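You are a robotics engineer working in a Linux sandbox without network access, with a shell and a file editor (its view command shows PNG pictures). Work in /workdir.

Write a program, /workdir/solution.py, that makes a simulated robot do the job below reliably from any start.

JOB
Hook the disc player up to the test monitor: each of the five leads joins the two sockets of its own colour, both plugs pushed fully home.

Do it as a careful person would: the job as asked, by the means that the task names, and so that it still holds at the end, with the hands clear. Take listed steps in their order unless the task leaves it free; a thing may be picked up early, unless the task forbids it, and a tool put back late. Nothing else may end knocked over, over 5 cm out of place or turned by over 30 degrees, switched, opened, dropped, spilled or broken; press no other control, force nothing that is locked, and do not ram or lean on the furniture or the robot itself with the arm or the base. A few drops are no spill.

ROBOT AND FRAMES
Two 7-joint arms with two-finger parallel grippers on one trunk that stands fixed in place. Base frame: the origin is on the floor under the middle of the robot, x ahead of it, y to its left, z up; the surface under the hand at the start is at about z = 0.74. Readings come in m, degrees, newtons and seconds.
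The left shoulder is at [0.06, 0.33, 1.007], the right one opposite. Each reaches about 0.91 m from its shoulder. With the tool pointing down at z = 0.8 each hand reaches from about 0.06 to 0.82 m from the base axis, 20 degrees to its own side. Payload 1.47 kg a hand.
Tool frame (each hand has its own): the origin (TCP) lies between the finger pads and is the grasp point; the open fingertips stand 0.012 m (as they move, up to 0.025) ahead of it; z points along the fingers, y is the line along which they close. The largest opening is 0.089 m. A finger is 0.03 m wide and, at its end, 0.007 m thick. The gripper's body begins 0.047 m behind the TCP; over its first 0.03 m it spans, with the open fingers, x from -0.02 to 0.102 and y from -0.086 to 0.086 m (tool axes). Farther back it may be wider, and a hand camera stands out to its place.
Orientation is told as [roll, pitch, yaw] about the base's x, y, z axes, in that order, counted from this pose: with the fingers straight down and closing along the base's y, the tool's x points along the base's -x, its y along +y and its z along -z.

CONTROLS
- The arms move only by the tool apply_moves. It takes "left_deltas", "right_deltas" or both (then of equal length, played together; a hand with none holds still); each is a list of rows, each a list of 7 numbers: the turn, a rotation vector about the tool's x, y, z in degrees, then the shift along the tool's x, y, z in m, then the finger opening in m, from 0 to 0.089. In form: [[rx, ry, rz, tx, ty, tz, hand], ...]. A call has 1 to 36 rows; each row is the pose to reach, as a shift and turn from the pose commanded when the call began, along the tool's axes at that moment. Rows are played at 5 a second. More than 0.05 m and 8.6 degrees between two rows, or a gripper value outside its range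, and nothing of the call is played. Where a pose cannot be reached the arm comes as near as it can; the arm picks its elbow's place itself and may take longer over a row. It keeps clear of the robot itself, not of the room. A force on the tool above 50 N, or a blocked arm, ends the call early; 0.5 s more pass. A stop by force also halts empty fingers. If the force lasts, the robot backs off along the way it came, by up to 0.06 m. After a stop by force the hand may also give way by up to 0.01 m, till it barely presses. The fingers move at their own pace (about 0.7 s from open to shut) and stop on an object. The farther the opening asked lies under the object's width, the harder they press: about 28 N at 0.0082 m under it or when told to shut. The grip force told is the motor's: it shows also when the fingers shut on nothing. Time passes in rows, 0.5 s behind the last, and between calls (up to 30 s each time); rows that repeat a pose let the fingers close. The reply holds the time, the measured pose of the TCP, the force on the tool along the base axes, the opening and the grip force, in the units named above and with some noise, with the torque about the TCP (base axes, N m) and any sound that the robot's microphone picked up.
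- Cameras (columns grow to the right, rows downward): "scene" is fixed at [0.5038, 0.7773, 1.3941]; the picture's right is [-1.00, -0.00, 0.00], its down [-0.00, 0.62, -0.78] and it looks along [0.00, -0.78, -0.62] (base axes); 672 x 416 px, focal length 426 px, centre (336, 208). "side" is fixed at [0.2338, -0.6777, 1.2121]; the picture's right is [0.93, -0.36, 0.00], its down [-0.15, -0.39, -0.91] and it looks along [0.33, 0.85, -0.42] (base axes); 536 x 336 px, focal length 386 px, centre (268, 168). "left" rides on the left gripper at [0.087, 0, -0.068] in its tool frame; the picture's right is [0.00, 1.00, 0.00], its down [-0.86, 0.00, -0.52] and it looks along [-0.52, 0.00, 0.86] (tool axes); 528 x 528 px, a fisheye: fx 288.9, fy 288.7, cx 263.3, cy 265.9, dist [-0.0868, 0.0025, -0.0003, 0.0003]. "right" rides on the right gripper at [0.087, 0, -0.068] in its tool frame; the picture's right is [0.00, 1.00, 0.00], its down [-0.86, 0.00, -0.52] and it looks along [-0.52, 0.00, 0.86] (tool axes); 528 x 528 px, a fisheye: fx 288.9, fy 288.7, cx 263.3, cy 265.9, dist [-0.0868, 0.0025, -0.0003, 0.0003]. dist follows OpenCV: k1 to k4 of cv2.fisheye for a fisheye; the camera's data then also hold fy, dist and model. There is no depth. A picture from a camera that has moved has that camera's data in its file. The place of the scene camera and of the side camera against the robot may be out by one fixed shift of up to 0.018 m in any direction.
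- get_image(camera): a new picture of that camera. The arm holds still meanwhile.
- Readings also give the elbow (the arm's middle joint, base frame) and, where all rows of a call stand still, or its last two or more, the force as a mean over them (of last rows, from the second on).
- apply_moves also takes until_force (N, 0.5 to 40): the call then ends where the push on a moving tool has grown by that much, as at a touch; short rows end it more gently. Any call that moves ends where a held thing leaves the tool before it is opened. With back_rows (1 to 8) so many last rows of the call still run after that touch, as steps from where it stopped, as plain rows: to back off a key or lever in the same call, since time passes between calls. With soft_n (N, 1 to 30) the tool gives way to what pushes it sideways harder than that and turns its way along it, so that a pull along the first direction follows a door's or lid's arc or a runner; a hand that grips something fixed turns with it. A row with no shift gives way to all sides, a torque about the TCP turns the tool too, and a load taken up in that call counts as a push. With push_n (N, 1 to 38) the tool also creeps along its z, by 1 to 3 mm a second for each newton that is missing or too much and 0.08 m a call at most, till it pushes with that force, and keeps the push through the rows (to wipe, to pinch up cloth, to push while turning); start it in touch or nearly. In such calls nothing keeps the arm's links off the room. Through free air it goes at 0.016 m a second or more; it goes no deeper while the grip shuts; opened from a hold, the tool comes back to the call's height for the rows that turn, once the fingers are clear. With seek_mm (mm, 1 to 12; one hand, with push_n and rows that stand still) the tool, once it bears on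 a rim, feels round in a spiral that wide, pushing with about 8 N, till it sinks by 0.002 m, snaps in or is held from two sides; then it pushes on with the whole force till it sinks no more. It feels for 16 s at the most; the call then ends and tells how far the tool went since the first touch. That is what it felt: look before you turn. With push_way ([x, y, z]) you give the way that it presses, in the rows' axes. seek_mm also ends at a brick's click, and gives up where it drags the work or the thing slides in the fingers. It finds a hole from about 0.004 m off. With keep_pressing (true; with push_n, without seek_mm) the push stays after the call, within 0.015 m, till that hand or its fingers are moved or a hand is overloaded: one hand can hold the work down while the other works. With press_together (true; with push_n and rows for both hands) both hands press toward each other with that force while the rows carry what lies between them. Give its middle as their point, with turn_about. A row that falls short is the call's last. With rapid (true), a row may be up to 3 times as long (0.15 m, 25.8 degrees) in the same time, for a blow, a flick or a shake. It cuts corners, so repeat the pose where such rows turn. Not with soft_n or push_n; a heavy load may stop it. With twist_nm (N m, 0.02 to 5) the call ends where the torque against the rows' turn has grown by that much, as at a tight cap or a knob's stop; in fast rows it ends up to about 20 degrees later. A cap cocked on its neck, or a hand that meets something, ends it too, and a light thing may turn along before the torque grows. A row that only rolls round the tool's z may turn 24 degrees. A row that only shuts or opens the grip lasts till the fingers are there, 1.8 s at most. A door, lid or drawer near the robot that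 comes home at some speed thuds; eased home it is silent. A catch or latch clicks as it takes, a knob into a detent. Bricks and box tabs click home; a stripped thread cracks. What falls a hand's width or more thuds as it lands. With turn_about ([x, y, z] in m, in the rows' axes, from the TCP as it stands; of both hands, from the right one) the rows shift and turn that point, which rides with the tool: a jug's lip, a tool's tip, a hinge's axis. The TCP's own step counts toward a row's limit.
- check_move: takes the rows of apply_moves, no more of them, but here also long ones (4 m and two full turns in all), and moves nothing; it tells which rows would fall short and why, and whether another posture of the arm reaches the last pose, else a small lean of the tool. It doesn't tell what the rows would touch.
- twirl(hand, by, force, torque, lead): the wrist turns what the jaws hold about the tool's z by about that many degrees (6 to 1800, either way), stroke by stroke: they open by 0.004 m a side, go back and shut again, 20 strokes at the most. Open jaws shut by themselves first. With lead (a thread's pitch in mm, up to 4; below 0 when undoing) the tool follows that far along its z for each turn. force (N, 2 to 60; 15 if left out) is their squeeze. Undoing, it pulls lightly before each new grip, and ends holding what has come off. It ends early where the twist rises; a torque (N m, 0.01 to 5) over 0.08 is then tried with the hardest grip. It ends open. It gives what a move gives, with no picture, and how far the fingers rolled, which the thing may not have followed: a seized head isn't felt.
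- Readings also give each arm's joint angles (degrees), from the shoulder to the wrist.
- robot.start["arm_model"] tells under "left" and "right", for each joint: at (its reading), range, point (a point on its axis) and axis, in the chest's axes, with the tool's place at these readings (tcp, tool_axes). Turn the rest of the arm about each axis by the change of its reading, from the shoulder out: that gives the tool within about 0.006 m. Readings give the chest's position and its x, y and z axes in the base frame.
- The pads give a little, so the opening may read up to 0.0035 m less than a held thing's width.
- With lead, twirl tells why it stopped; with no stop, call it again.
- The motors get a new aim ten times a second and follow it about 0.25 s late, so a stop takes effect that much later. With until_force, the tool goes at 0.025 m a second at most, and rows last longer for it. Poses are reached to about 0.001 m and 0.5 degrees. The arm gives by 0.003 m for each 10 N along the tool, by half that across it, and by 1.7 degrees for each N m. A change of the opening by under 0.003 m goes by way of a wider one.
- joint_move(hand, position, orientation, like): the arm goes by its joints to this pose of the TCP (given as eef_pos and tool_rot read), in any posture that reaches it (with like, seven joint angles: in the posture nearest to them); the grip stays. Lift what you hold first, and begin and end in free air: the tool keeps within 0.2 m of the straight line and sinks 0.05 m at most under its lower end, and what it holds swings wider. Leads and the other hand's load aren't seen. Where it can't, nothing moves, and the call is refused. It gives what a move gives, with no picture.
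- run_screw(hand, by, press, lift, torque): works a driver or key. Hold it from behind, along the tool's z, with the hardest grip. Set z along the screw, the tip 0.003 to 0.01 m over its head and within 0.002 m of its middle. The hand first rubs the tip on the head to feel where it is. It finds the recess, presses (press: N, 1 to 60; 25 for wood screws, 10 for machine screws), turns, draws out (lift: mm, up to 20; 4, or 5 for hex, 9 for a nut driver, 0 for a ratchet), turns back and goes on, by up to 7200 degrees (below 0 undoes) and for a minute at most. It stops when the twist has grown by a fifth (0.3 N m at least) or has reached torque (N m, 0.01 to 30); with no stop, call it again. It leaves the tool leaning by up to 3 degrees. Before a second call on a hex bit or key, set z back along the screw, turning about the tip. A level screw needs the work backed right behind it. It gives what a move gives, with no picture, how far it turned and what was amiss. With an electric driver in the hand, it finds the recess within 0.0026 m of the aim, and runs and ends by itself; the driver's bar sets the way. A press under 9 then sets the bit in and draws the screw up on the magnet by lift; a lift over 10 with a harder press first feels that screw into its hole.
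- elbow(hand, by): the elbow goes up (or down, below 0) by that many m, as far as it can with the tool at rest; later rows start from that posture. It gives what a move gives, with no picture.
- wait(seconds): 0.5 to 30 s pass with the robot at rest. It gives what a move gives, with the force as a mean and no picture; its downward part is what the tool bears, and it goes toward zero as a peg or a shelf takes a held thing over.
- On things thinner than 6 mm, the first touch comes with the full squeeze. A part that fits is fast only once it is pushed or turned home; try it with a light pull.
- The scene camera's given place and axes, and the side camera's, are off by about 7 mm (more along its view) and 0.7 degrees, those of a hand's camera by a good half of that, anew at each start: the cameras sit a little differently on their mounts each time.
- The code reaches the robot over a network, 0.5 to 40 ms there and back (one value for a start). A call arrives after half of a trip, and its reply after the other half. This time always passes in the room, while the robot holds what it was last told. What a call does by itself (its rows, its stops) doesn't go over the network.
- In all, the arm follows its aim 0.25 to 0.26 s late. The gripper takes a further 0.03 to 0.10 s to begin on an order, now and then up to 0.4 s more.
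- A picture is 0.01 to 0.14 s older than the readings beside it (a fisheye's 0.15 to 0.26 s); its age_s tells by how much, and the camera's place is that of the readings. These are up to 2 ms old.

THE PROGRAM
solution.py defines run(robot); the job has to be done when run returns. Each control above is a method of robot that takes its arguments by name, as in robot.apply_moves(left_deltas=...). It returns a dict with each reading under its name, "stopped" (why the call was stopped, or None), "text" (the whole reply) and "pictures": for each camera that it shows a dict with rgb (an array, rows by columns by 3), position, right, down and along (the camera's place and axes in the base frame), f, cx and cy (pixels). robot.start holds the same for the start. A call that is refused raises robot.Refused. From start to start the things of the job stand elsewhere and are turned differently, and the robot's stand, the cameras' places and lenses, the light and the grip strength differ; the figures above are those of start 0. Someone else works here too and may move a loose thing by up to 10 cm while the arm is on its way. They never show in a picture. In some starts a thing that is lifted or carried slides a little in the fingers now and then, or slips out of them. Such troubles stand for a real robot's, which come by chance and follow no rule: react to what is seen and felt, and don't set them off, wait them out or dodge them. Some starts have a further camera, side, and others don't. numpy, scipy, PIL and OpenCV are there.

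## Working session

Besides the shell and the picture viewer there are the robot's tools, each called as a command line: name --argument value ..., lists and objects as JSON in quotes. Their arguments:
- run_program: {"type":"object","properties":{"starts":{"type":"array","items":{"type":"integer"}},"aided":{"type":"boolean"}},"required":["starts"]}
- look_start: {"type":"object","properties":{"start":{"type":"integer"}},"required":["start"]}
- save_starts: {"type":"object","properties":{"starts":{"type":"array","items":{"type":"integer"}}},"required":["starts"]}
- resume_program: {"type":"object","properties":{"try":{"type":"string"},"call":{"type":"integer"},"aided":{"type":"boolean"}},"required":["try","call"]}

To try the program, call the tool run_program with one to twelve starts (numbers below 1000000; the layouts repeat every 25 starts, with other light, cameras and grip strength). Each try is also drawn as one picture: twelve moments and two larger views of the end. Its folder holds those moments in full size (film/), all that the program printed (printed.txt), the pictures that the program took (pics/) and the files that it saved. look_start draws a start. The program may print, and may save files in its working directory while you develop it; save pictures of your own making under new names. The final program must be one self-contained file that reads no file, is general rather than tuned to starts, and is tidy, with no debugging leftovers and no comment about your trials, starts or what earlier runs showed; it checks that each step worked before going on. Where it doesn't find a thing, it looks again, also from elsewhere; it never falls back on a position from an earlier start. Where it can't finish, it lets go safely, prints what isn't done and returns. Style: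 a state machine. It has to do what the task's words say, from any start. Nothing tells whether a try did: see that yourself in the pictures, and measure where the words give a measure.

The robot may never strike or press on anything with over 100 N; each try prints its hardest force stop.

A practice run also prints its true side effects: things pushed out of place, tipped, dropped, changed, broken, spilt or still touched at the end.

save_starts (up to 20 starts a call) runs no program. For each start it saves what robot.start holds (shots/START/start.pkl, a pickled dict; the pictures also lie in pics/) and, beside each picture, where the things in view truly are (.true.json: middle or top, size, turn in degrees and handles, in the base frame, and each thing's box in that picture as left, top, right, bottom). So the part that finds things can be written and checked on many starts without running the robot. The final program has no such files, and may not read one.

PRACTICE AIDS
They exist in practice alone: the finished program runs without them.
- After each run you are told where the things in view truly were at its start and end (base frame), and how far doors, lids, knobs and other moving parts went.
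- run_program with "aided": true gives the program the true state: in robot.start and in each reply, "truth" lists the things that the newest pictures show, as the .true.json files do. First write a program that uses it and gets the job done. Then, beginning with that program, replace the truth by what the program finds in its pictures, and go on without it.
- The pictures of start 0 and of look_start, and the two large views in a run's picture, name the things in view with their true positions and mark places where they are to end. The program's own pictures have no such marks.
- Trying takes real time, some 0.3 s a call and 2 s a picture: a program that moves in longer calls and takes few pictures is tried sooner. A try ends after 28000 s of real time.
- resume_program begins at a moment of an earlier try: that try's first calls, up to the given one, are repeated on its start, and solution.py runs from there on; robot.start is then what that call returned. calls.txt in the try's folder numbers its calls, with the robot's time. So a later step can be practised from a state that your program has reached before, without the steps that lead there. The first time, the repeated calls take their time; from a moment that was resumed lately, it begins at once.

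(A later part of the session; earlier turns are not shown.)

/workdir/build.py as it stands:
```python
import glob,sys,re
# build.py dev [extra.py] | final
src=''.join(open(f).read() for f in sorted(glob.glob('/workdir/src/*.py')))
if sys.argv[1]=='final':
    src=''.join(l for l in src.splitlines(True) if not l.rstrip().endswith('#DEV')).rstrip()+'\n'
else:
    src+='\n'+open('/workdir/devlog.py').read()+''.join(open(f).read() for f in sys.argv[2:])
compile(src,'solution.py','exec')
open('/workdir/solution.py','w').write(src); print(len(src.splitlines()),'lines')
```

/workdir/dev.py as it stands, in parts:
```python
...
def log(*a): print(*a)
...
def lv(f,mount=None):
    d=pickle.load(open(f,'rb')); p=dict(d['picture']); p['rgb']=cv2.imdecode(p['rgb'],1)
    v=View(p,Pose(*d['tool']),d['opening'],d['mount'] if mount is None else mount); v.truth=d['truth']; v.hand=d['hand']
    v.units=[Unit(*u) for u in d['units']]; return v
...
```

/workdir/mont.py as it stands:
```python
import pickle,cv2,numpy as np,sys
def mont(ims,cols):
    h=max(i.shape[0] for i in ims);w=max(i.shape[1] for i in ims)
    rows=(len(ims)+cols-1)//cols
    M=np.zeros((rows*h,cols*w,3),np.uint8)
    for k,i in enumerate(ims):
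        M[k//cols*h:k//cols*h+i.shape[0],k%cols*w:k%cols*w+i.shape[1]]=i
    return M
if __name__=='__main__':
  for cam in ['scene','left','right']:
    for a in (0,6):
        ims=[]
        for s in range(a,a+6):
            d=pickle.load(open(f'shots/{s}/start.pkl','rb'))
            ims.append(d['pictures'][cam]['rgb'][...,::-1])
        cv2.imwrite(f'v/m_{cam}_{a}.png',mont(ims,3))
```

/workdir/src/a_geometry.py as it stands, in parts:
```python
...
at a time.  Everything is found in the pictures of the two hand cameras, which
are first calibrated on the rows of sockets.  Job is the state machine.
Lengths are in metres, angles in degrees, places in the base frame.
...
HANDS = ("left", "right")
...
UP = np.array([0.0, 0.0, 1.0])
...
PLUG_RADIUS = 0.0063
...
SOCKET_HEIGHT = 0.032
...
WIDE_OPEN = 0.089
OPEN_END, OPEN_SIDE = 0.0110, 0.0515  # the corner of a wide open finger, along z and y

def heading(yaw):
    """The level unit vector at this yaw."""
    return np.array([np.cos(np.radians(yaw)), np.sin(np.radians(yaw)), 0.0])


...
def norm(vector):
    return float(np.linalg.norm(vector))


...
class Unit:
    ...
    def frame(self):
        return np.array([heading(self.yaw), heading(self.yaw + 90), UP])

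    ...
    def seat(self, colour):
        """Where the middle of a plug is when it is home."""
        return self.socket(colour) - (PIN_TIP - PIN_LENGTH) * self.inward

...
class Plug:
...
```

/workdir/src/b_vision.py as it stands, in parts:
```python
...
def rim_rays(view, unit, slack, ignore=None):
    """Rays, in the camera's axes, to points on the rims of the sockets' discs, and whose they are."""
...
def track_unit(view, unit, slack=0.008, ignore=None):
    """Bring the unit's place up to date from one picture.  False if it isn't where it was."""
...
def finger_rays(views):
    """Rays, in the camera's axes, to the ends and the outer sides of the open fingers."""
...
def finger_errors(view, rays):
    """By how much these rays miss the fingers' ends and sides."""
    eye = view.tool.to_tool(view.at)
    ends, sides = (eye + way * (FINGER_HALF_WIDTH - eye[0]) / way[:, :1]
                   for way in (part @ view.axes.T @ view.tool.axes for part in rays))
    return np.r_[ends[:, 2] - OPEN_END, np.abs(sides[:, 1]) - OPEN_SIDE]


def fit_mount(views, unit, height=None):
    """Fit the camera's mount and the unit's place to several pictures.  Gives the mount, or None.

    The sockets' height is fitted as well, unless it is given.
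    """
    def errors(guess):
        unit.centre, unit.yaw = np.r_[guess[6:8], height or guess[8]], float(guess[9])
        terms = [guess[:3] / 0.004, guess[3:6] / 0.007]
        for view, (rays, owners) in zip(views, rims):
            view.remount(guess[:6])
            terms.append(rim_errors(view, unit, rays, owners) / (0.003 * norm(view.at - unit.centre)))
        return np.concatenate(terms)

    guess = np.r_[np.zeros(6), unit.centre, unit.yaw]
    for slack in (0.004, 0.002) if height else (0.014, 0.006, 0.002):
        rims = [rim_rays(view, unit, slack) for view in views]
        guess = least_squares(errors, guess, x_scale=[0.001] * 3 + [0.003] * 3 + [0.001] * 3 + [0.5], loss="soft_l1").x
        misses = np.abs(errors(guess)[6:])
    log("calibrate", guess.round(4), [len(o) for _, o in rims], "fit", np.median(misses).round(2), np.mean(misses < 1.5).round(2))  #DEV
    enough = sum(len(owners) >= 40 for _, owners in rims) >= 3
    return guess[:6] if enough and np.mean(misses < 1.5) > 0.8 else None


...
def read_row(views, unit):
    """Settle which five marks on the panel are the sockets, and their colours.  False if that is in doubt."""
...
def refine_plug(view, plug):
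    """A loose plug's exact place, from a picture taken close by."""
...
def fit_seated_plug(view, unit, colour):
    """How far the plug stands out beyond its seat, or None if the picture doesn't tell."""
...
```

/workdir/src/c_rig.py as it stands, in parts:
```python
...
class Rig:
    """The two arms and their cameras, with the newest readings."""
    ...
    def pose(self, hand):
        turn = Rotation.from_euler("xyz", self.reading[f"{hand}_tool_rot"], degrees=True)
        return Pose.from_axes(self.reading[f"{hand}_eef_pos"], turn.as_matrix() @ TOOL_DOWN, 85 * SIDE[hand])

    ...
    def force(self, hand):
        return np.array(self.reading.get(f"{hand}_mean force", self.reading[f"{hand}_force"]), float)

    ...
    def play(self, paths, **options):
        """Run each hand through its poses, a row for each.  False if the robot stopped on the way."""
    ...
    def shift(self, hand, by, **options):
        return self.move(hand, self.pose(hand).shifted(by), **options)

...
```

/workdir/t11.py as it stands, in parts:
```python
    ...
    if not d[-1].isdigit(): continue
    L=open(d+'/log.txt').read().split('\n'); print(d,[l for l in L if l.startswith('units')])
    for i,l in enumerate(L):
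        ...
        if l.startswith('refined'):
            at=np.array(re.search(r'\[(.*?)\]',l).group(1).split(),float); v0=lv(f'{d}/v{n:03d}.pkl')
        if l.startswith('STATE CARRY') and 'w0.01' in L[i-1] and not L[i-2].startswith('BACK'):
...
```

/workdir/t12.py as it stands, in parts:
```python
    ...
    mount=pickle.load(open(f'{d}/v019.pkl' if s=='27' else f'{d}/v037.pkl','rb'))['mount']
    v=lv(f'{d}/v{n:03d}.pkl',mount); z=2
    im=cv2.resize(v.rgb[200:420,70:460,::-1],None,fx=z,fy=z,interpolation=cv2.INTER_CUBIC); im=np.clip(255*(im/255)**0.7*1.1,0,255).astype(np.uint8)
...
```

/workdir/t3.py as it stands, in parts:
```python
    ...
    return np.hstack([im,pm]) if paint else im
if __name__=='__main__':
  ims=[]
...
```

```bash
cd /workdir; python3 - <<'E'
s=open('src/b_vision.py').read()
s=s.replace('''    The sockets' height is fitted as well, unless it is given.
''','''    Without a height for the sockets this is a first, rough fit.  With one, the open fingers count too.
''')
s=s.replace('''(0.003 * norm(view.at - unit.centre)))
        return np.concatenate(terms)
''','''(0.003 * norm(view.at - unit.centre)))
        return np.concatenate(terms + ([finger_errors(views[0], fingers) / 0.0002] if height else []))
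''')
s=s.replace('''        rims = [rim_rays(view, unit, slack) for view in views]
''','''        rims, fingers = [rim_rays(view, unit, slack) for view in views], finger_rays(views)
''')
s=s.replace("    for slack in (0.004, 0.002) if height else (0.014, 0.006, 0.002):","    for slack in (0.004, 0.002, 0.002) if height else (0.014, 0.006, 0.002):")
s=s.replace('''log("calibrate", guess.round(4),''','''log("calibrate", (guess * 1000).round(1).tolist(), (finger_errors(views[0], fingers) * 1000).round(1)[1::3].tolist(),''')
open('src/b_vision.py','w').write(s)
s=open('src/a_geometry.py').read()
s=s.replace("OPEN_END, OPEN_SIDE = 0.0110, 0.0515","OPEN_END, OPEN_SIDE = 0.0101, 0.0519")
open('src/a_geometry.py','w').write(s)
E
cat > t14.py <<'E'
from dev import *
import dev,re
def cal(d):
    fs=sorted(glob.glob(d+'/v*.pkl')); A=[lv(f,np.zeros(6)) for f in fs[:14]]
    k0=[i for i,v in enumerate(A) if len(v.units)==2][0]
    U=dict(zip(HANDS,A[k0].units)); V={h:[v for v in A[k0:k0+10] if v.hand==h] for h in HANDS}
    for h in HANDS: fit_mount(V[h],U[h]); read_row(V[h],U[h])
    z=np.mean([u.centre[2] for u in U.values()])
    return U,{h:fit_mount(V[h],U[h],z) for h in HANDS},z
if __name__=='__main__':
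  for d in sorted(glob.glob('runs/009_start*')):
    dev.log=lambda *a: print('   ',*a) if a[0]=='calibrate' and False else None
    U,M,z=cal(d); pickle.dump((M,z),open(d+'/cal.pk','wb')); print(d,round(z,4))
    E={h:[] for h in HANDS}; S={h:[] for h in HANDS}
    for l in open(d+'/log.txt'):
        if 'VIEW' in l: n=int(l.split()[2]); h=l.split()[3]
        if l.startswith('STEP'): col=l.split()[1]
        if l.startswith('refined'):
            at=np.array(re.search(r'\[(.*?)\]',l).group(1).split(),float); yaw=float(l.split(']')[1].split()[0]); v=lv(f'{d}/v{n:03d}.pkl',M[h])
            at[2]=z-SOCKET_HEIGHT+PLUG_RADIUS; p=refine_plug(v,Plug(col,at,yaw))
            t=min([t for t in v.truth if t['name']==col+' plug'],key=lambda t:norm(np.array(t['centre'])-at))
            E[h].append((np.array(t['centre'])-p.at)@np.array([p.axis,heading(p.yaw+90)]).T*1000)
        if l.startswith('seated'):
            v=lv(f'{d}/v{n:03d}.pkl',M[h]); u=v.units[HANDS.index(h)]; u.centre[2]=z; c=l.split()[1]; u.plugged.add(c)
            ts=[t for t in v.truth if t['name']==c+' plug' and norm(np.array(t['centre'])-u.seat(c))<0.01]
            if ts and track_unit(v,u): S[h].append(np.r_[(np.array(ts[0]['centre'])-u.seat(c))@u.frame.T*1000,(fit_seated_plug(v,u,c) or np.nan)*1000])
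    for h in HANDS: print('  ',h[0],'pick',np.mean(E[h],0).round(1),np.std(E[h],0).round(1),'seat',np.nanmean(S[h],0).round(1),np.nanstd(S[h],0).round(1))
E
python3 t14.py
cat > x2.py <<'E'
def run(robot):
    rig=Rig(robot); hand='right'; rig.asked[hand]=0.0
    inward=heading(-1.58); side=heading(88.42); p0=rig.pose(hand)
    def plane():
        t=rig.robot.get_image(camera='scene')['truth']
        return max(x['centre'][0] for x in t if x['name']=='orange plug' and x['centre'][1]<0.05)
    x0=plane(); origin=p0.at+0.0006*inward+0.0006*UP
    def rel(): return ((rig.pose(hand).at-origin)@np.array([inward,side,UP]).T*1000).round(1)
    def go(d,l,u,**o): return rig.shift(hand,origin+(d*inward+l*side+u*UP)*0.001-rig.pose(hand).at,**o)
    way=lambda: (inward@rig.pose(hand).axes).tolist()
    for name,offs in (('rep',[(0,0),(1.5,0),(-1.5,0),(0,1.5),(0,-1.5),(-3,0),(0,3)]),('soft',[(0,0),(1.5,0),(-1.5,0),(0,-1.5),(3,0),(0,3)]),('seek',[(0,0),(1.5,0),(-3,0),(0,4),(3,-4)])):
        for l,u in offs:
            rig.shift(hand,(-0.008-rel()[0]/1000)*inward,step=0.004); go(-8,l,u,step=0.004); go(-4,l,u,step=0.003); out=[rel()]
            try:
                if name=='rep':
                    for k in range(3):
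                        ok=rig.shift(hand,(0.0055-rel()[0]/1000)*inward,step=0.001,until_force=7); out+=[rel(),rig.force(hand)]
                        if ok: break
                elif name=='soft':
                    ok=rig.shift(hand,(0.0055-rel()[0]/1000)*inward,step=0.001,until_force=8,soft_n=1.5); out+=[rel(),rig.force(hand)]
                else:
                    t=rig.reading['time']; ok=rig.play({hand:[rig.pose(hand)]*3},push_n=6,push_way=way(),seek_mm=6); out+=[rel(),rig.force(hand),round(rig.reading['time']-t,1),[x for x in rig.reading['text'].split('\n') if not x.startswith(('left','right','time','chest'))]]
            except robot.Refused as e: out+=[str(e)]; ok=True
            x=plane(); origin=origin+(x-x0)*inward; slid=round((x-x0)*1000); x0=x
            print(name,(l,u),ok,*out,'slid',slid)
E
python3 build.py dev x2.py; sed -n 138,142p runs/009_start25/calls.txt
```

```text
runs/009_start25 0.7729
   l pick [2.4 0.5] [0.4 0.5] seat [ 1.4  0.4 -0.9 -0.8] [0.1 0.3 0.  0.2]
   r pick [ 2.1 -1.2] [1.1 0.2] seat [ 1.   0.2 -0.9 -0.5] [0.5 0.3 0.  0.4]
runs/009_start27 0.7727
   l pick [1.3 1.8] [0.6 0.3] seat [ 1.4  0.1 -0.7 -0.5] [0.3 0.4 0.  0.6]
   r pick [2.9 0.5] [0.6 0.4] seat [ 1.8 -0.7 -0.8 -0.2] [0.3 0.2 0.3 0.5]
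runs/009_start30 0.7719
   l pick [ 1.8 -0.4] [0.5 0.2] seat [ 1.7  0.4  0.1 -0.4] [0.3 0.3 0.  0.3]
   r pick [ 0.6 -0.7] [0.9 0.3] seat [ 1.2 -0.3  0.1 -0.2] [0.2 0.4 0.  0.8]
runs/009_start36 0.7726
   l pick [-1.3 -0.8] [3.  0.8] seat [ 1.9 -0.6 -0.6 -0.6] [0.5 0.3 0.  0.5]
   r pick [0.7 1.5] [0.6 0.3] seat [ 2.2  0.2 -0.6 -0.6] [0.4 0.1 0.  1. ]
runs/009_start39 0.772
   l pick [2.3 1. ] [0.3 0.1] seat [ 1.3  0.3  0.  -0.4] [0.4 0.1 0.  0.1]
   r pick [ 2.1 -0.8] [0.7 0.4] seat [ 0.6 -0.6  0.  -0.8] [0.1 0.3 0.  0.1]
runs/009_start42 0.7723
   l pick [0.2 0.5] [0.5 0.4] seat [ 1.6 -0.1 -0.3  0.5] [0.4 0.1 0.  0.6]
   r pick [1.7 1.2] [0.6 0.4] seat [ 2.8 -0.4 -0.3 -0.7] [0.3 0.3 0.  0.5]
1495 lines
138 202.5 s apply_moves
139 204.0 s apply_moves
140 205.3 s apply_moves
141 206.9 s apply_moves
142 207.9 s apply_moves
```

resume_program --try "009_start25" --call 140 --aided true

```text
start 25: the program ran to its end; ended at 349 s after 91 calls; force stops 0; side effects: hk green lead b is still touched; picture: runs/010_start25/film.png
truly, at the start (base frame, m): red phono lead middle [0.446, 0.116, 0.744]; red plug middle [0.428, 0.367, 0.746], turned 9.0 degrees; red plug middle [0.505, -0.126, 0.747], turned 112.0 degrees; white phono lead middle [0.433, -0.009, 0.743]; white plug middle [0.412, 0.237, 0.746], turned 16.0 degrees; white plug middle [0.485, -0.251, 0.746], turned 44.0 degrees; green phono lead middle [0.487, 0.061, 0.743]; green plug middle [0.551, 0.303, 0.746], turned 1.0 degrees; green plug middle [0.433, -0.185, 0.747], turned 75.0 degrees; orange phono lead middle [0.521, 0.031, 0.744]; orange plug middle [0.486, 0.274, 0.746], turned 8.0 degrees; orange plug middle [0.581, -0.209, 0.746], turned -180.0 degrees; blue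 phono lead middle [0.645, 0.139, 0.743]; blue plug middle [0.632, 0.39, 0.746], turned 14.0 degrees; blue plug middle [0.662, -0.112, 0.746], turned 23.0 degrees; blue damper middle [0.503, 0.476, 0.753], turned -90.0 degrees
truly, at the end (base frame, m): red phono lead middle [0.479, 0.122, 0.745]; red plug middle [0.428, 0.369, 0.747], turned 11.0 degrees; red plug middle [0.508, -0.126, 0.747], turned -177.0 degrees; white phono lead middle [0.433, -0.008, 0.743]; white plug middle [0.412, 0.237, 0.747], turned 6.0 degrees; white plug middle [0.485, -0.252, 0.747], turned -175.0 degrees; green phono lead middle [0.529, 0.127, 0.753]; green plug middle [0.565, 0.347, 0.747], turned 157.0 degrees; green plug middle [0.672, -0.014, 0.775], turned 123.0 degrees; orange phono lead middle [0.555, 0.065, 0.752]; orange plug middle [0.687, 0.162, 0.772], turned 115.0 degrees; orange plug middle [0.675, -0.048, 0.77], turned -31.0 degrees; blue phono lead middle [0.575, 0.089, 0.753]; blue plug middle [0.673, 0.26, 0.772], turned -93.0 degrees; blue plug middle [0.681, -0.08, 0.772], turned -76.0 degrees; test monitor middle [0.781, -0.049, 0.844], turned -91.0 degrees
rep (0, 0) True [-4.   0.2  0.8] [5.1 0.8 0.8] [ 0.1  0.1 -0.2] slid 0
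rep (1.5, 0) True [-4.3  1.6 -1. ] [ 6.2  2.5 -1.1] [ 1.1 -0.6 -0.4] slid 0
rep (-1.5, 0) True [-4.  -0.2  1.1] [ 5.9 -1.3  0.2] [-0.8 -0.7  0.8] slid 0
rep (0, 1.5) True [-4.1 -0.5  1.8] [ 5.7 -0.5  2.4] [ 0.4  0.  -0.5] slid 0
rep (0, -1.5) True [-3.4 -0.7 -1.7] [ 5.2 -0.2 -1.4] [0.1 0.7 0.6] slid 0
rep (-3, 0) True [-3.6 -3.4 -0.2] [ 6.  -2.9  0.4] [-0.4 -0.8 -0.4] slid 0
rep (0, 3) True [-4.1  0.1  2.2] [ 5.1 -0.   3. ] [0.2 0.3 0.6] slid 0
soft (0, 0) True [-4.3  0.7  0.7] [5.2 0.8 0.3] [ 0.   0.5 -0.1] slid 0
soft (1.5, 0) True [-3.6  1.   0. ] [ 5.5  1.3 -0.5] [-0.1 -1.2  1. ] slid 0
soft (-1.5, 0) True [-4.1 -1.1 -0.8] [ 5.8 -1.6 -0.4] [-0.4  0.3 -0.1] slid 0
soft (0, -1.5) True [-3.7  0.1 -2.5] [ 5.4 -0.2 -1.6] [ 0.6  0.2 -0.8] slid 0
soft (3, 0) True [-3.3  3.2 -0.7] [ 5.7  3.1 -1. ] [-0.3 -0.5  0.1] slid 0
soft (0, 3) True [-4.1  0.2  3.1] [ 5.7 -0.   2.9] [-0.4  0.3  0. ] slid 0
seek (0, 0) False [-4.2 -1.4  0.5] [15.9  2.1  1.4] [-4.02  0.18 -0.04] 6.2 ['the right tool went since the first touch: [0.0083, 0.0024, 0.0026]', 'stopped in row 3 (right hand): it sank and bears again, or is held from two sides; the commanded pose is now the measured one'] slid 0
seek (1.5, 0) False [-4.5  1.7 -1.2] [15.4  2.   2. ] [-4.08 -0.37  0.67] 5.9 ['the right tool went since the first touch: [0.0073, 0.0, 0.0035]', 'stopped in row 3 (right hand): it sank and bears again, or is held from two sides; the commanded pose is now the measured one'] slid 0
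seek (-3, 0) False [-3.7 -3.3 -0.4] [15.6  1.5  2.3] [-4.69  0.18  0.4 ] 8.3 ['the right tool went since the first touch: [0.0073, 0.0036, 0.0041]', 'stopped in row 3 (right hand): it sank and bears again, or is held from two sides; the commanded pose is now the measured one'] slid 0
seek (0, 4) True [-3.8 -0.8  2.8] [19.5  5.   3.6] [-5.39 -0.55 -0.45] 19.1 ['the right tool went since the first touch: [0.007, 0.0034, 0.0009]'] slid 1
seek (3, -4) True [-3.1  2.7 -4.1] [9.  1.6 3.3] [-5.62  0.1   0.05] 17.9 ['the right tool went since the first touch: [0.002, -0.0014, 0.0081]'] slid -3
```

```bash
cd /workdir; head -5 runs/010_start25/log.txt | cut -c1-200; tail -12 runs/010_start25/log.txt | cut -c1-260; python3 - <<'E'
s=open('x2.py').read()
s=s.replace("origin=p0.at+0.0006*inward+0.0006*UP","origin=np.array([0.6623,-0.0146,0.7930]); print(p0.at,x0)")
s=s.replace("        return max(x['centre'][0] for x in t if x['name']=='orange plug' and x['centre'][1]<0.05)","        print('      ',[(x['name'][0],x['centre'],x['tilt']) for x in t if x['name'].endswith('plug') and x['centre'][2]>0.76 and x['centre'][1]<0.05])\n        return max(x['centre'][0] for x in t if x['name']=='blue plug' and x['centre'][1]<0.05)")
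s=s.replace("('seek',[(0,0),(1.5,0),(-3,0),(0,4),(3,-4)])","('seek',[(0,0),(-3,0),(0,-3)])")
open('x2.py','w').write(s)
E
python3 build.py dev x2.py
```

```text
   #2 t=203.2 apply  r n2 [0.65, -0.0175, 0.7913] [9.4, 0.0, -2.3] F[0.0, 0.5, 0.9] w0.0129 
   #3 t=203.9 apply  r n1 [0.6501, -0.0177, 0.7912] [9.4, 0.0, -2.3] F[0.4, -0.7, -0.7] w0.0129 
   #4 t=204.9 apply  r n2 [0.6541, -0.017, 0.793] [9.4, 0.0, -2.3] F[0.1, 0.7, -0.3] w0.0129 
   #5 t=207.4 apply {'until_force': 7} r n10 [0.6632, -0.0167, 0.793] [9.4, 0.0, -2.3] F[0.1, 0.1, -0.2] w0.0129 
   #7 t=208.8 apply  r n4 [0.6501, -0.0163, 0.7936] [9.4, 0.0, -2.2] F[0.1, 0.0, -0.3] w0.0129 
   #77 t=294.6 apply  r n6 [0.6507, -0.0151, 0.7946] [9.5, 1.9, -1.3] F[-0.2, -0.9, -0.2] w0.0129 
   #78 t=295.5 apply  r n2 [0.6494, -0.02, 0.7917] [9.5, 2.0, -1.3] F[1.3, -0.1, 0.3] w0.0129 
   #79 t=296.4 apply  r n2 [0.6543, -0.0205, 0.7918] [9.5, 1.9, -1.3] F[-0.6, 0.3, 0.7] w0.0129 
   #80 t=304.7 apply {'push_n': 6, 'push_way': [-0.9994382815276259, 0.0006522359451680176, -0.0335066561354243], 'seek_mm': 6} r n3 [0.6737, -0.0162, 0.7945] [9.8, 2.7, -0.8] F[-4.69, 0.18, 0.4] w0.0129 ['the right tool went since the first touch: [0.0073, 0.
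   #82 t=306.5 apply  r n6 [0.6502, -0.0156, 0.7949] [9.8, 2.7, -0.8] F[-0.7, 1.1, -0.6] w0.0129 
   #83 t=307.2 apply  r n1 [0.6505, -0.0165, 0.7959] [9.8, 2.6, -0.8] F[0.3, -0.3, 0.3] w0.0129 
   #84 t=308.1 apply  r n2 [0.6543, -0.018, 0.795] [9.8, 2.7, -0.8] F[0.4, -0.6, 0.2] w0.0129 
   #85 t=327.2 apply {'push_n': 6, 'push_way': [-0.998797314641709, -0.005397280825434962, -0.04873185430703698], 'seek_mm': 6} r n3 [0.6777, -0.0129, 0.7958] [5.9, 5.7, -1.1] F[-5.39, -0.55, -0.45] w0.0129 ['the right tool went since the first touch: [0.007, 
   #87 t=329.2 apply  r n7 [0.6541, -0.0132, 0.7978] [6.0, 5.0, -1.2] F[-0.4, -0.4, -0.1] w0.0129 
   #88 t=330.3 apply  r n3 [0.651, -0.0141, 0.7877] [5.9, 5.1, -1.2] F[0.0, 0.8, -0.4] w0.0129 
   #89 t=331.2 apply  r n2 [0.6561, -0.0146, 0.7881] [5.9, 5.1, -1.3] F[-0.5, -0.1, 0.7] w0.0129 
   #90 t=349.1 apply {'push_n': 6, 'push_way': [-0.9960291717052334, 0.0042765455300952, -0.08892468875692046], 'seek_mm': 6} r n3 [0.6681, -0.016, 0.7955] [5.9, 5.6, -1.1] F[-5.62, 0.1, 0.05] w0.0129 ['the right tool went since the first touch: [0.002, -0.001
1496 lines
```

resume_program --try "009_start25" --call 140 --aided true

```text
start 25: the program ran to its end; ended at 321 s after 81 calls; force stops 0; side effects: hk green lead b is still touched; picture: runs/011_start25/film.png
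truly, at the start (base frame, m): red phono lead middle [0.446, 0.116, 0.744]; red plug middle [0.428, 0.367, 0.746], turned 9.0 degrees; red plug middle [0.505, -0.126, 0.747], turned 112.0 degrees; white phono lead middle [0.433, -0.009, 0.743]; white plug middle [0.412, 0.237, 0.746], turned 16.0 degrees; white plug middle [0.485, -0.251, 0.746], turned 44.0 degrees; green phono lead middle [0.487, 0.061, 0.743]; green plug middle [0.551, 0.303, 0.746], turned 1.0 degrees; green plug middle [0.433, -0.185, 0.747], turned 75.0 degrees; orange phono lead middle [0.521, 0.031, 0.744]; orange plug middle [0.486, 0.274, 0.746], turned 8.0 degrees; orange plug middle [0.581, -0.209, 0.746], turned -180.0 degrees; blue phono lead middle [0.645, 0.139, 0.743]; blue plug middle [0.632, 0.39, 0.746], turned 14.0 degrees; blue plug middle [0.662, -0.112, 0.746], turned 23.0 degrees; blue damper middle [0.503, 0.476, 0.753], turned -90.0 degrees
truly, at the end (base frame, m): red phono lead middle [0.479, 0.123, 0.745]; red plug middle [0.429, 0.369, 0.747], turned 10.0 degrees; red plug middle [0.509, -0.126, 0.747], turned -177.0 degrees; white phono lead middle [0.433, -0.008, 0.743]; white plug middle [0.412, 0.237, 0.747], turned 6.0 degrees; white plug middle [0.485, -0.252, 0.747], turned -175.0 degrees; green phono lead middle [0.533, 0.128, 0.752]; green plug middle [0.564, 0.347, 0.747], turned 158.0 degrees; green plug middle [0.679, -0.013, 0.773], turned 102.0 degrees; orange phono lead middle [0.556, 0.067, 0.753]; orange plug middle [0.687, 0.162, 0.772], turned 114.0 degrees; orange plug middle [0.677, -0.045, 0.771], turned -30.0 degrees; blue phono lead middle [0.574, 0.09, 0.753]; blue plug middle [0.673, 0.26, 0.772], turned -93.0 degrees; blue plug middle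 [0.683, -0.078, 0.772], turned -79.0 degrees; test monitor middle [0.782, -0.049, 0.844], turned -92.0 degrees
1, 0.776], 88), ('o', [0.677, -0.045, 0.771], 92), ('b', [0.682, -0.078, 0.772], 90)]
rep (0, 3) True [-3.5 -0.5  2.6] [3.5 0.6 3.2] [-3.6 -0.7  0.3] slid 0
       [('g', [0.672, -0.011, 0.772], 89), ('o', [0.677, -0.045, 0.771], 92), ('b', [0.682, -0.078, 0.772], 90)]
soft (0, 0) True [-3.5  0.  -0.6] [ 4.8  0.1 -0.3] [-0.6 -0.4  0.9] slid 0
       [('g', [0.672, -0.011, 0.772], 88), ('o', [0.677, -0.045, 0.771], 92), ('b', [0.682, -0.078, 0.772], 90)]
soft (1.5, 0) True [-4.   1.3 -0.3] [ 4.8  0.8 -0.1] [-4.6 -1.   1.4] slid 0
       [('g', [0.673, -0.012, 0.773], 89), ('o', [0.677, -0.045, 0.771], 92), ('b', [0.682, -0.078, 0.772], 90)]
soft (-1.5, 0) True [-3.8 -1.5 -0.3] [ 5.2 -0.4  0.2] [0.2 0.7 0.1] slid 0
       [('g', [0.672, -0.011, 0.771], 88), ('o', [0.677, -0.045, 0.771], 92), ('b', [0.682, -0.078, 0.772], 90)]
soft (0, -1.5) True [-3.6  0.4 -1.3] [ 4.4  0.2 -1.2] [-5.4 -1.9  2.2] slid 0
       [('g', [0.671, -0.008, 0.772], 88), ('o', [0.677, -0.045, 0.771], 92), ('b', [0.682, -0.078, 0.772], 90)]
soft (3, 0) True [-4.1  3.1 -0.3] [ 3.5  3.4 -0.6] [-5.1 -0.2  2. ] slid 0
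       [('g', [0.672, -0.011, 0.774], 88), ('o', [0.677, -0.045, 0.771], 92), ('b', [0.682, -0.078, 0.772], 90)]
soft (0, 3) True [-4.3  0.3  1.9] [4.4 0.2 1.5] [-2.7  0.3 -1.1] slid 0
       [('g', [0.683, -0.013, 0.773], 89), ('o', [0.677, -0.045, 0.771], 92), ('b', [0.683, -0.078, 0.772], 90)]
seek (0, 0) False [-4.5 -0.7  1. ] [16.1 -2.1 -0.1] [-5.48  0.49  0.24] 17.1 ['the right tool went since the first touch: [0.0079, -0.0021, -0.0004]', 'heard: snap', 'stopped in row 3 (right hand): it sank and bears again, or is held from two sides; the commanded pose is now the measured one'] slid 1
       [('g', [0.682, -0.012, 0.773], 87), ('o', [0.678, -0.044, 0.771], 92), ('b', [0.683, -0.077, 0.772], 90)]
seek (-3, 0) False [-4.2 -3.  -0.9] [14.  -0.5  0.8] [-5.1  -0.13 -0.4 ] 11.5 ['the right tool went since the first touch: [0.0069, 0.0016, 0.0007]', 'stopped in row 3 (right hand): it sank and bears again, or is held from two sides; the commanded pose is now the measured one'] slid 0
       [('g', [0.679, -0.013, 0.773], 87), ('o', [0.677, -0.045, 0.771], 92), ('b', [0.683, -0.078, 0.772], 90)]
seek (0, -3) False [-3.6  0.  -3.8] [11.  -1.7  1. ] [-5.09  0.3   0.42] 9.3 ['the right tool went since the first touch: [0.0075, -0.0026, 0.0055]', 'stopped in row 3 (right hand): it sank and bears again, or is held from two sides; the commanded pose is now the measured one'] slid 0
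```

```bash
cd /workdir; head -18 runs/011_start25/printed.txt | cut -c1-220; sed -n '/^STEP orange right/,/^seated/p' runs/009_start25/log.txt | tail -16 | cut -c1-170
```

```text
       [('g', [0.663, -0.014, 0.771], 89), ('o', [0.677, -0.045, 0.771], 92), ('b', [0.682, -0.078, 0.772], 90)]
[ 0.6575 -0.0173  0.7916] 0.682
       [('g', [0.673, -0.012, 0.773], 88), ('o', [0.677, -0.045, 0.771], 92), ('b', [0.682, -0.078, 0.772], 90)]
rep (0, 0) True [-4.3 -0.   1. ] [ 5.3 -0.2  0.4] [-1.  -0.9 -1.6] slid 0
       [('g', [0.671, -0.009, 0.772], 88), ('o', [0.677, -0.045, 0.771], 92), ('b', [0.682, -0.078, 0.772], 90)]
rep (1.5, 0) True [-4.5  1.3  0.7] [ 3.8  2.8 -0.2] [-5.9 -1.   0.9] slid 0
       [('g', [0.673, -0.012, 0.773], 89), ('o', [0.677, -0.045, 0.771], 92), ('b', [0.682, -0.078, 0.772], 90)]
rep (-1.5, 0) True [-3.9 -1.2  0.1] [ 5.5 -0.6  0.5] [-1.6  1.8 -0.4] slid 0
       [('g', [0.672, -0.012, 0.773], 88), ('o', [0.677, -0.045, 0.771], 92), ('b', [0.682, -0.078, 0.772], 90)]
rep (0, 1.5) True [-3.7 -0.3  0.8] [ 4.6 -0.1  0.9] [-2.   0.5  0. ] slid 0
       [('g', [0.671, -0.012, 0.77], 88), ('o', [0.677, -0.045, 0.771], 92), ('b', [0.682, -0.078, 0.772], 90)]
rep (0, -1.5) True [-3.3 -0.8 -2.1] [ 3.6 -0.3 -2.8] [-5.2 -0.8  1.1] slid 0
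       [('g', [0.673, -0.012, 0.773], 89), ('o', [0.677, -0.045, 0.771], 92), ('b', [0.682, -0.078, 0.772], 90)]
rep (-3, 0) True [-3.5 -3.1  0.3] [ 5.3 -0.4  0.1] [-2.1  2.1  0.6] slid 0
       [('g', [0.671, -0.011, 0.776], 88), ('o', [0.677, -0.045, 0.771], 92), ('b', [0.682, -0.078, 0.772], 90)]
rep (0, 3) True [-3.5 -0.5  2.6] [3.5 0.6 3.2] [-3.6 -0.7  0.3] slid 0
       [('g', [0.672, -0.011, 0.772], 89), ('o', [0.677, -0.045, 0.771], 92), ('b', [0.682, -0.078, 0.772], 90)]
soft (0, 0) True [-3.5  0.  -0.6] [ 4.8  0.1 -0.3] [-0.6 -0.4  0.9] slid 0
   #91 t=129.2 apply  r n3 [0.6473, -0.0427, 0.8198] [0.2, 0.1, -1.4] F[0.3, -0.5, 0.5] w0.0127 
   #92 t=130.9 apply {'until_force': 8} r n6 [0.6517, -0.0451, 0.7921] [0.2, 0.1, -1.4] F[0.4, -0.3, -0.2] w0.0127 
   #93 t=132.0 apply  r n3 [0.6604, -0.0446, 0.792] [0.2, 0.2, -1.4] F[-0.7, 0.8, 0.6] w0.0127 
aimed [-3.0049e+00 -2.5000e-03 -6.9940e-01]
   #94 t=135.3 apply {'until_force': 6} r n15 [0.6695, -0.0451, 0.7926] [0.1, 0.4, -1.6] F[0.1, -0.2, -0.4] w0.0127 ["stopped in row 14 (right hand): the force on the too
pushed [ 6.0368 -0.3996 -0.216 ]
   #95 t=136.9 apply  r n5 [0.6707, -0.0449, 0.7925] [-0.4, 0.4, -1.7] F[-9.3, -3.1, 3.0] w0.0127 
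   #96 t=138.4 apply  r n5 [0.6749, -0.045, 0.7927] [-0.4, 0.3, -1.7] F[-7.8, -3.7, 2.6] w0.0127 ['heard: snap']
   #97 t=139.5 apply  r n3 [0.6751, -0.045, 0.7927] [-0.4, 0.5, -1.7] F[-13.4, -3.7, 4.4] w0.0127 
home 0.0116 [-13.4  -3.7   4.4]
STATE RELEASE
   #98 t=140.2 apply  r n1 [0.6751, -0.045, 0.7927] [-0.4, 0.3, -1.7] F[-8.3, -2.7, 3.1] w0.0127 
   #99 t=142.0 apply  r n3 [0.675, -0.045, 0.7926] [-0.4, 0.3, -1.7] F[0.08, 0.01, 0.03] w0.0227 
   #100 t=143.7 apply  r n6 [0.6769, -0.045, 0.8581] [0.0, 0.1, -1.7] F[-0.13, -0.23, 0.32] w0.0227 
   #101 VIEW 29 right real 305
seated orange [ 0.01 -0.16 -0.22] 0.96
```

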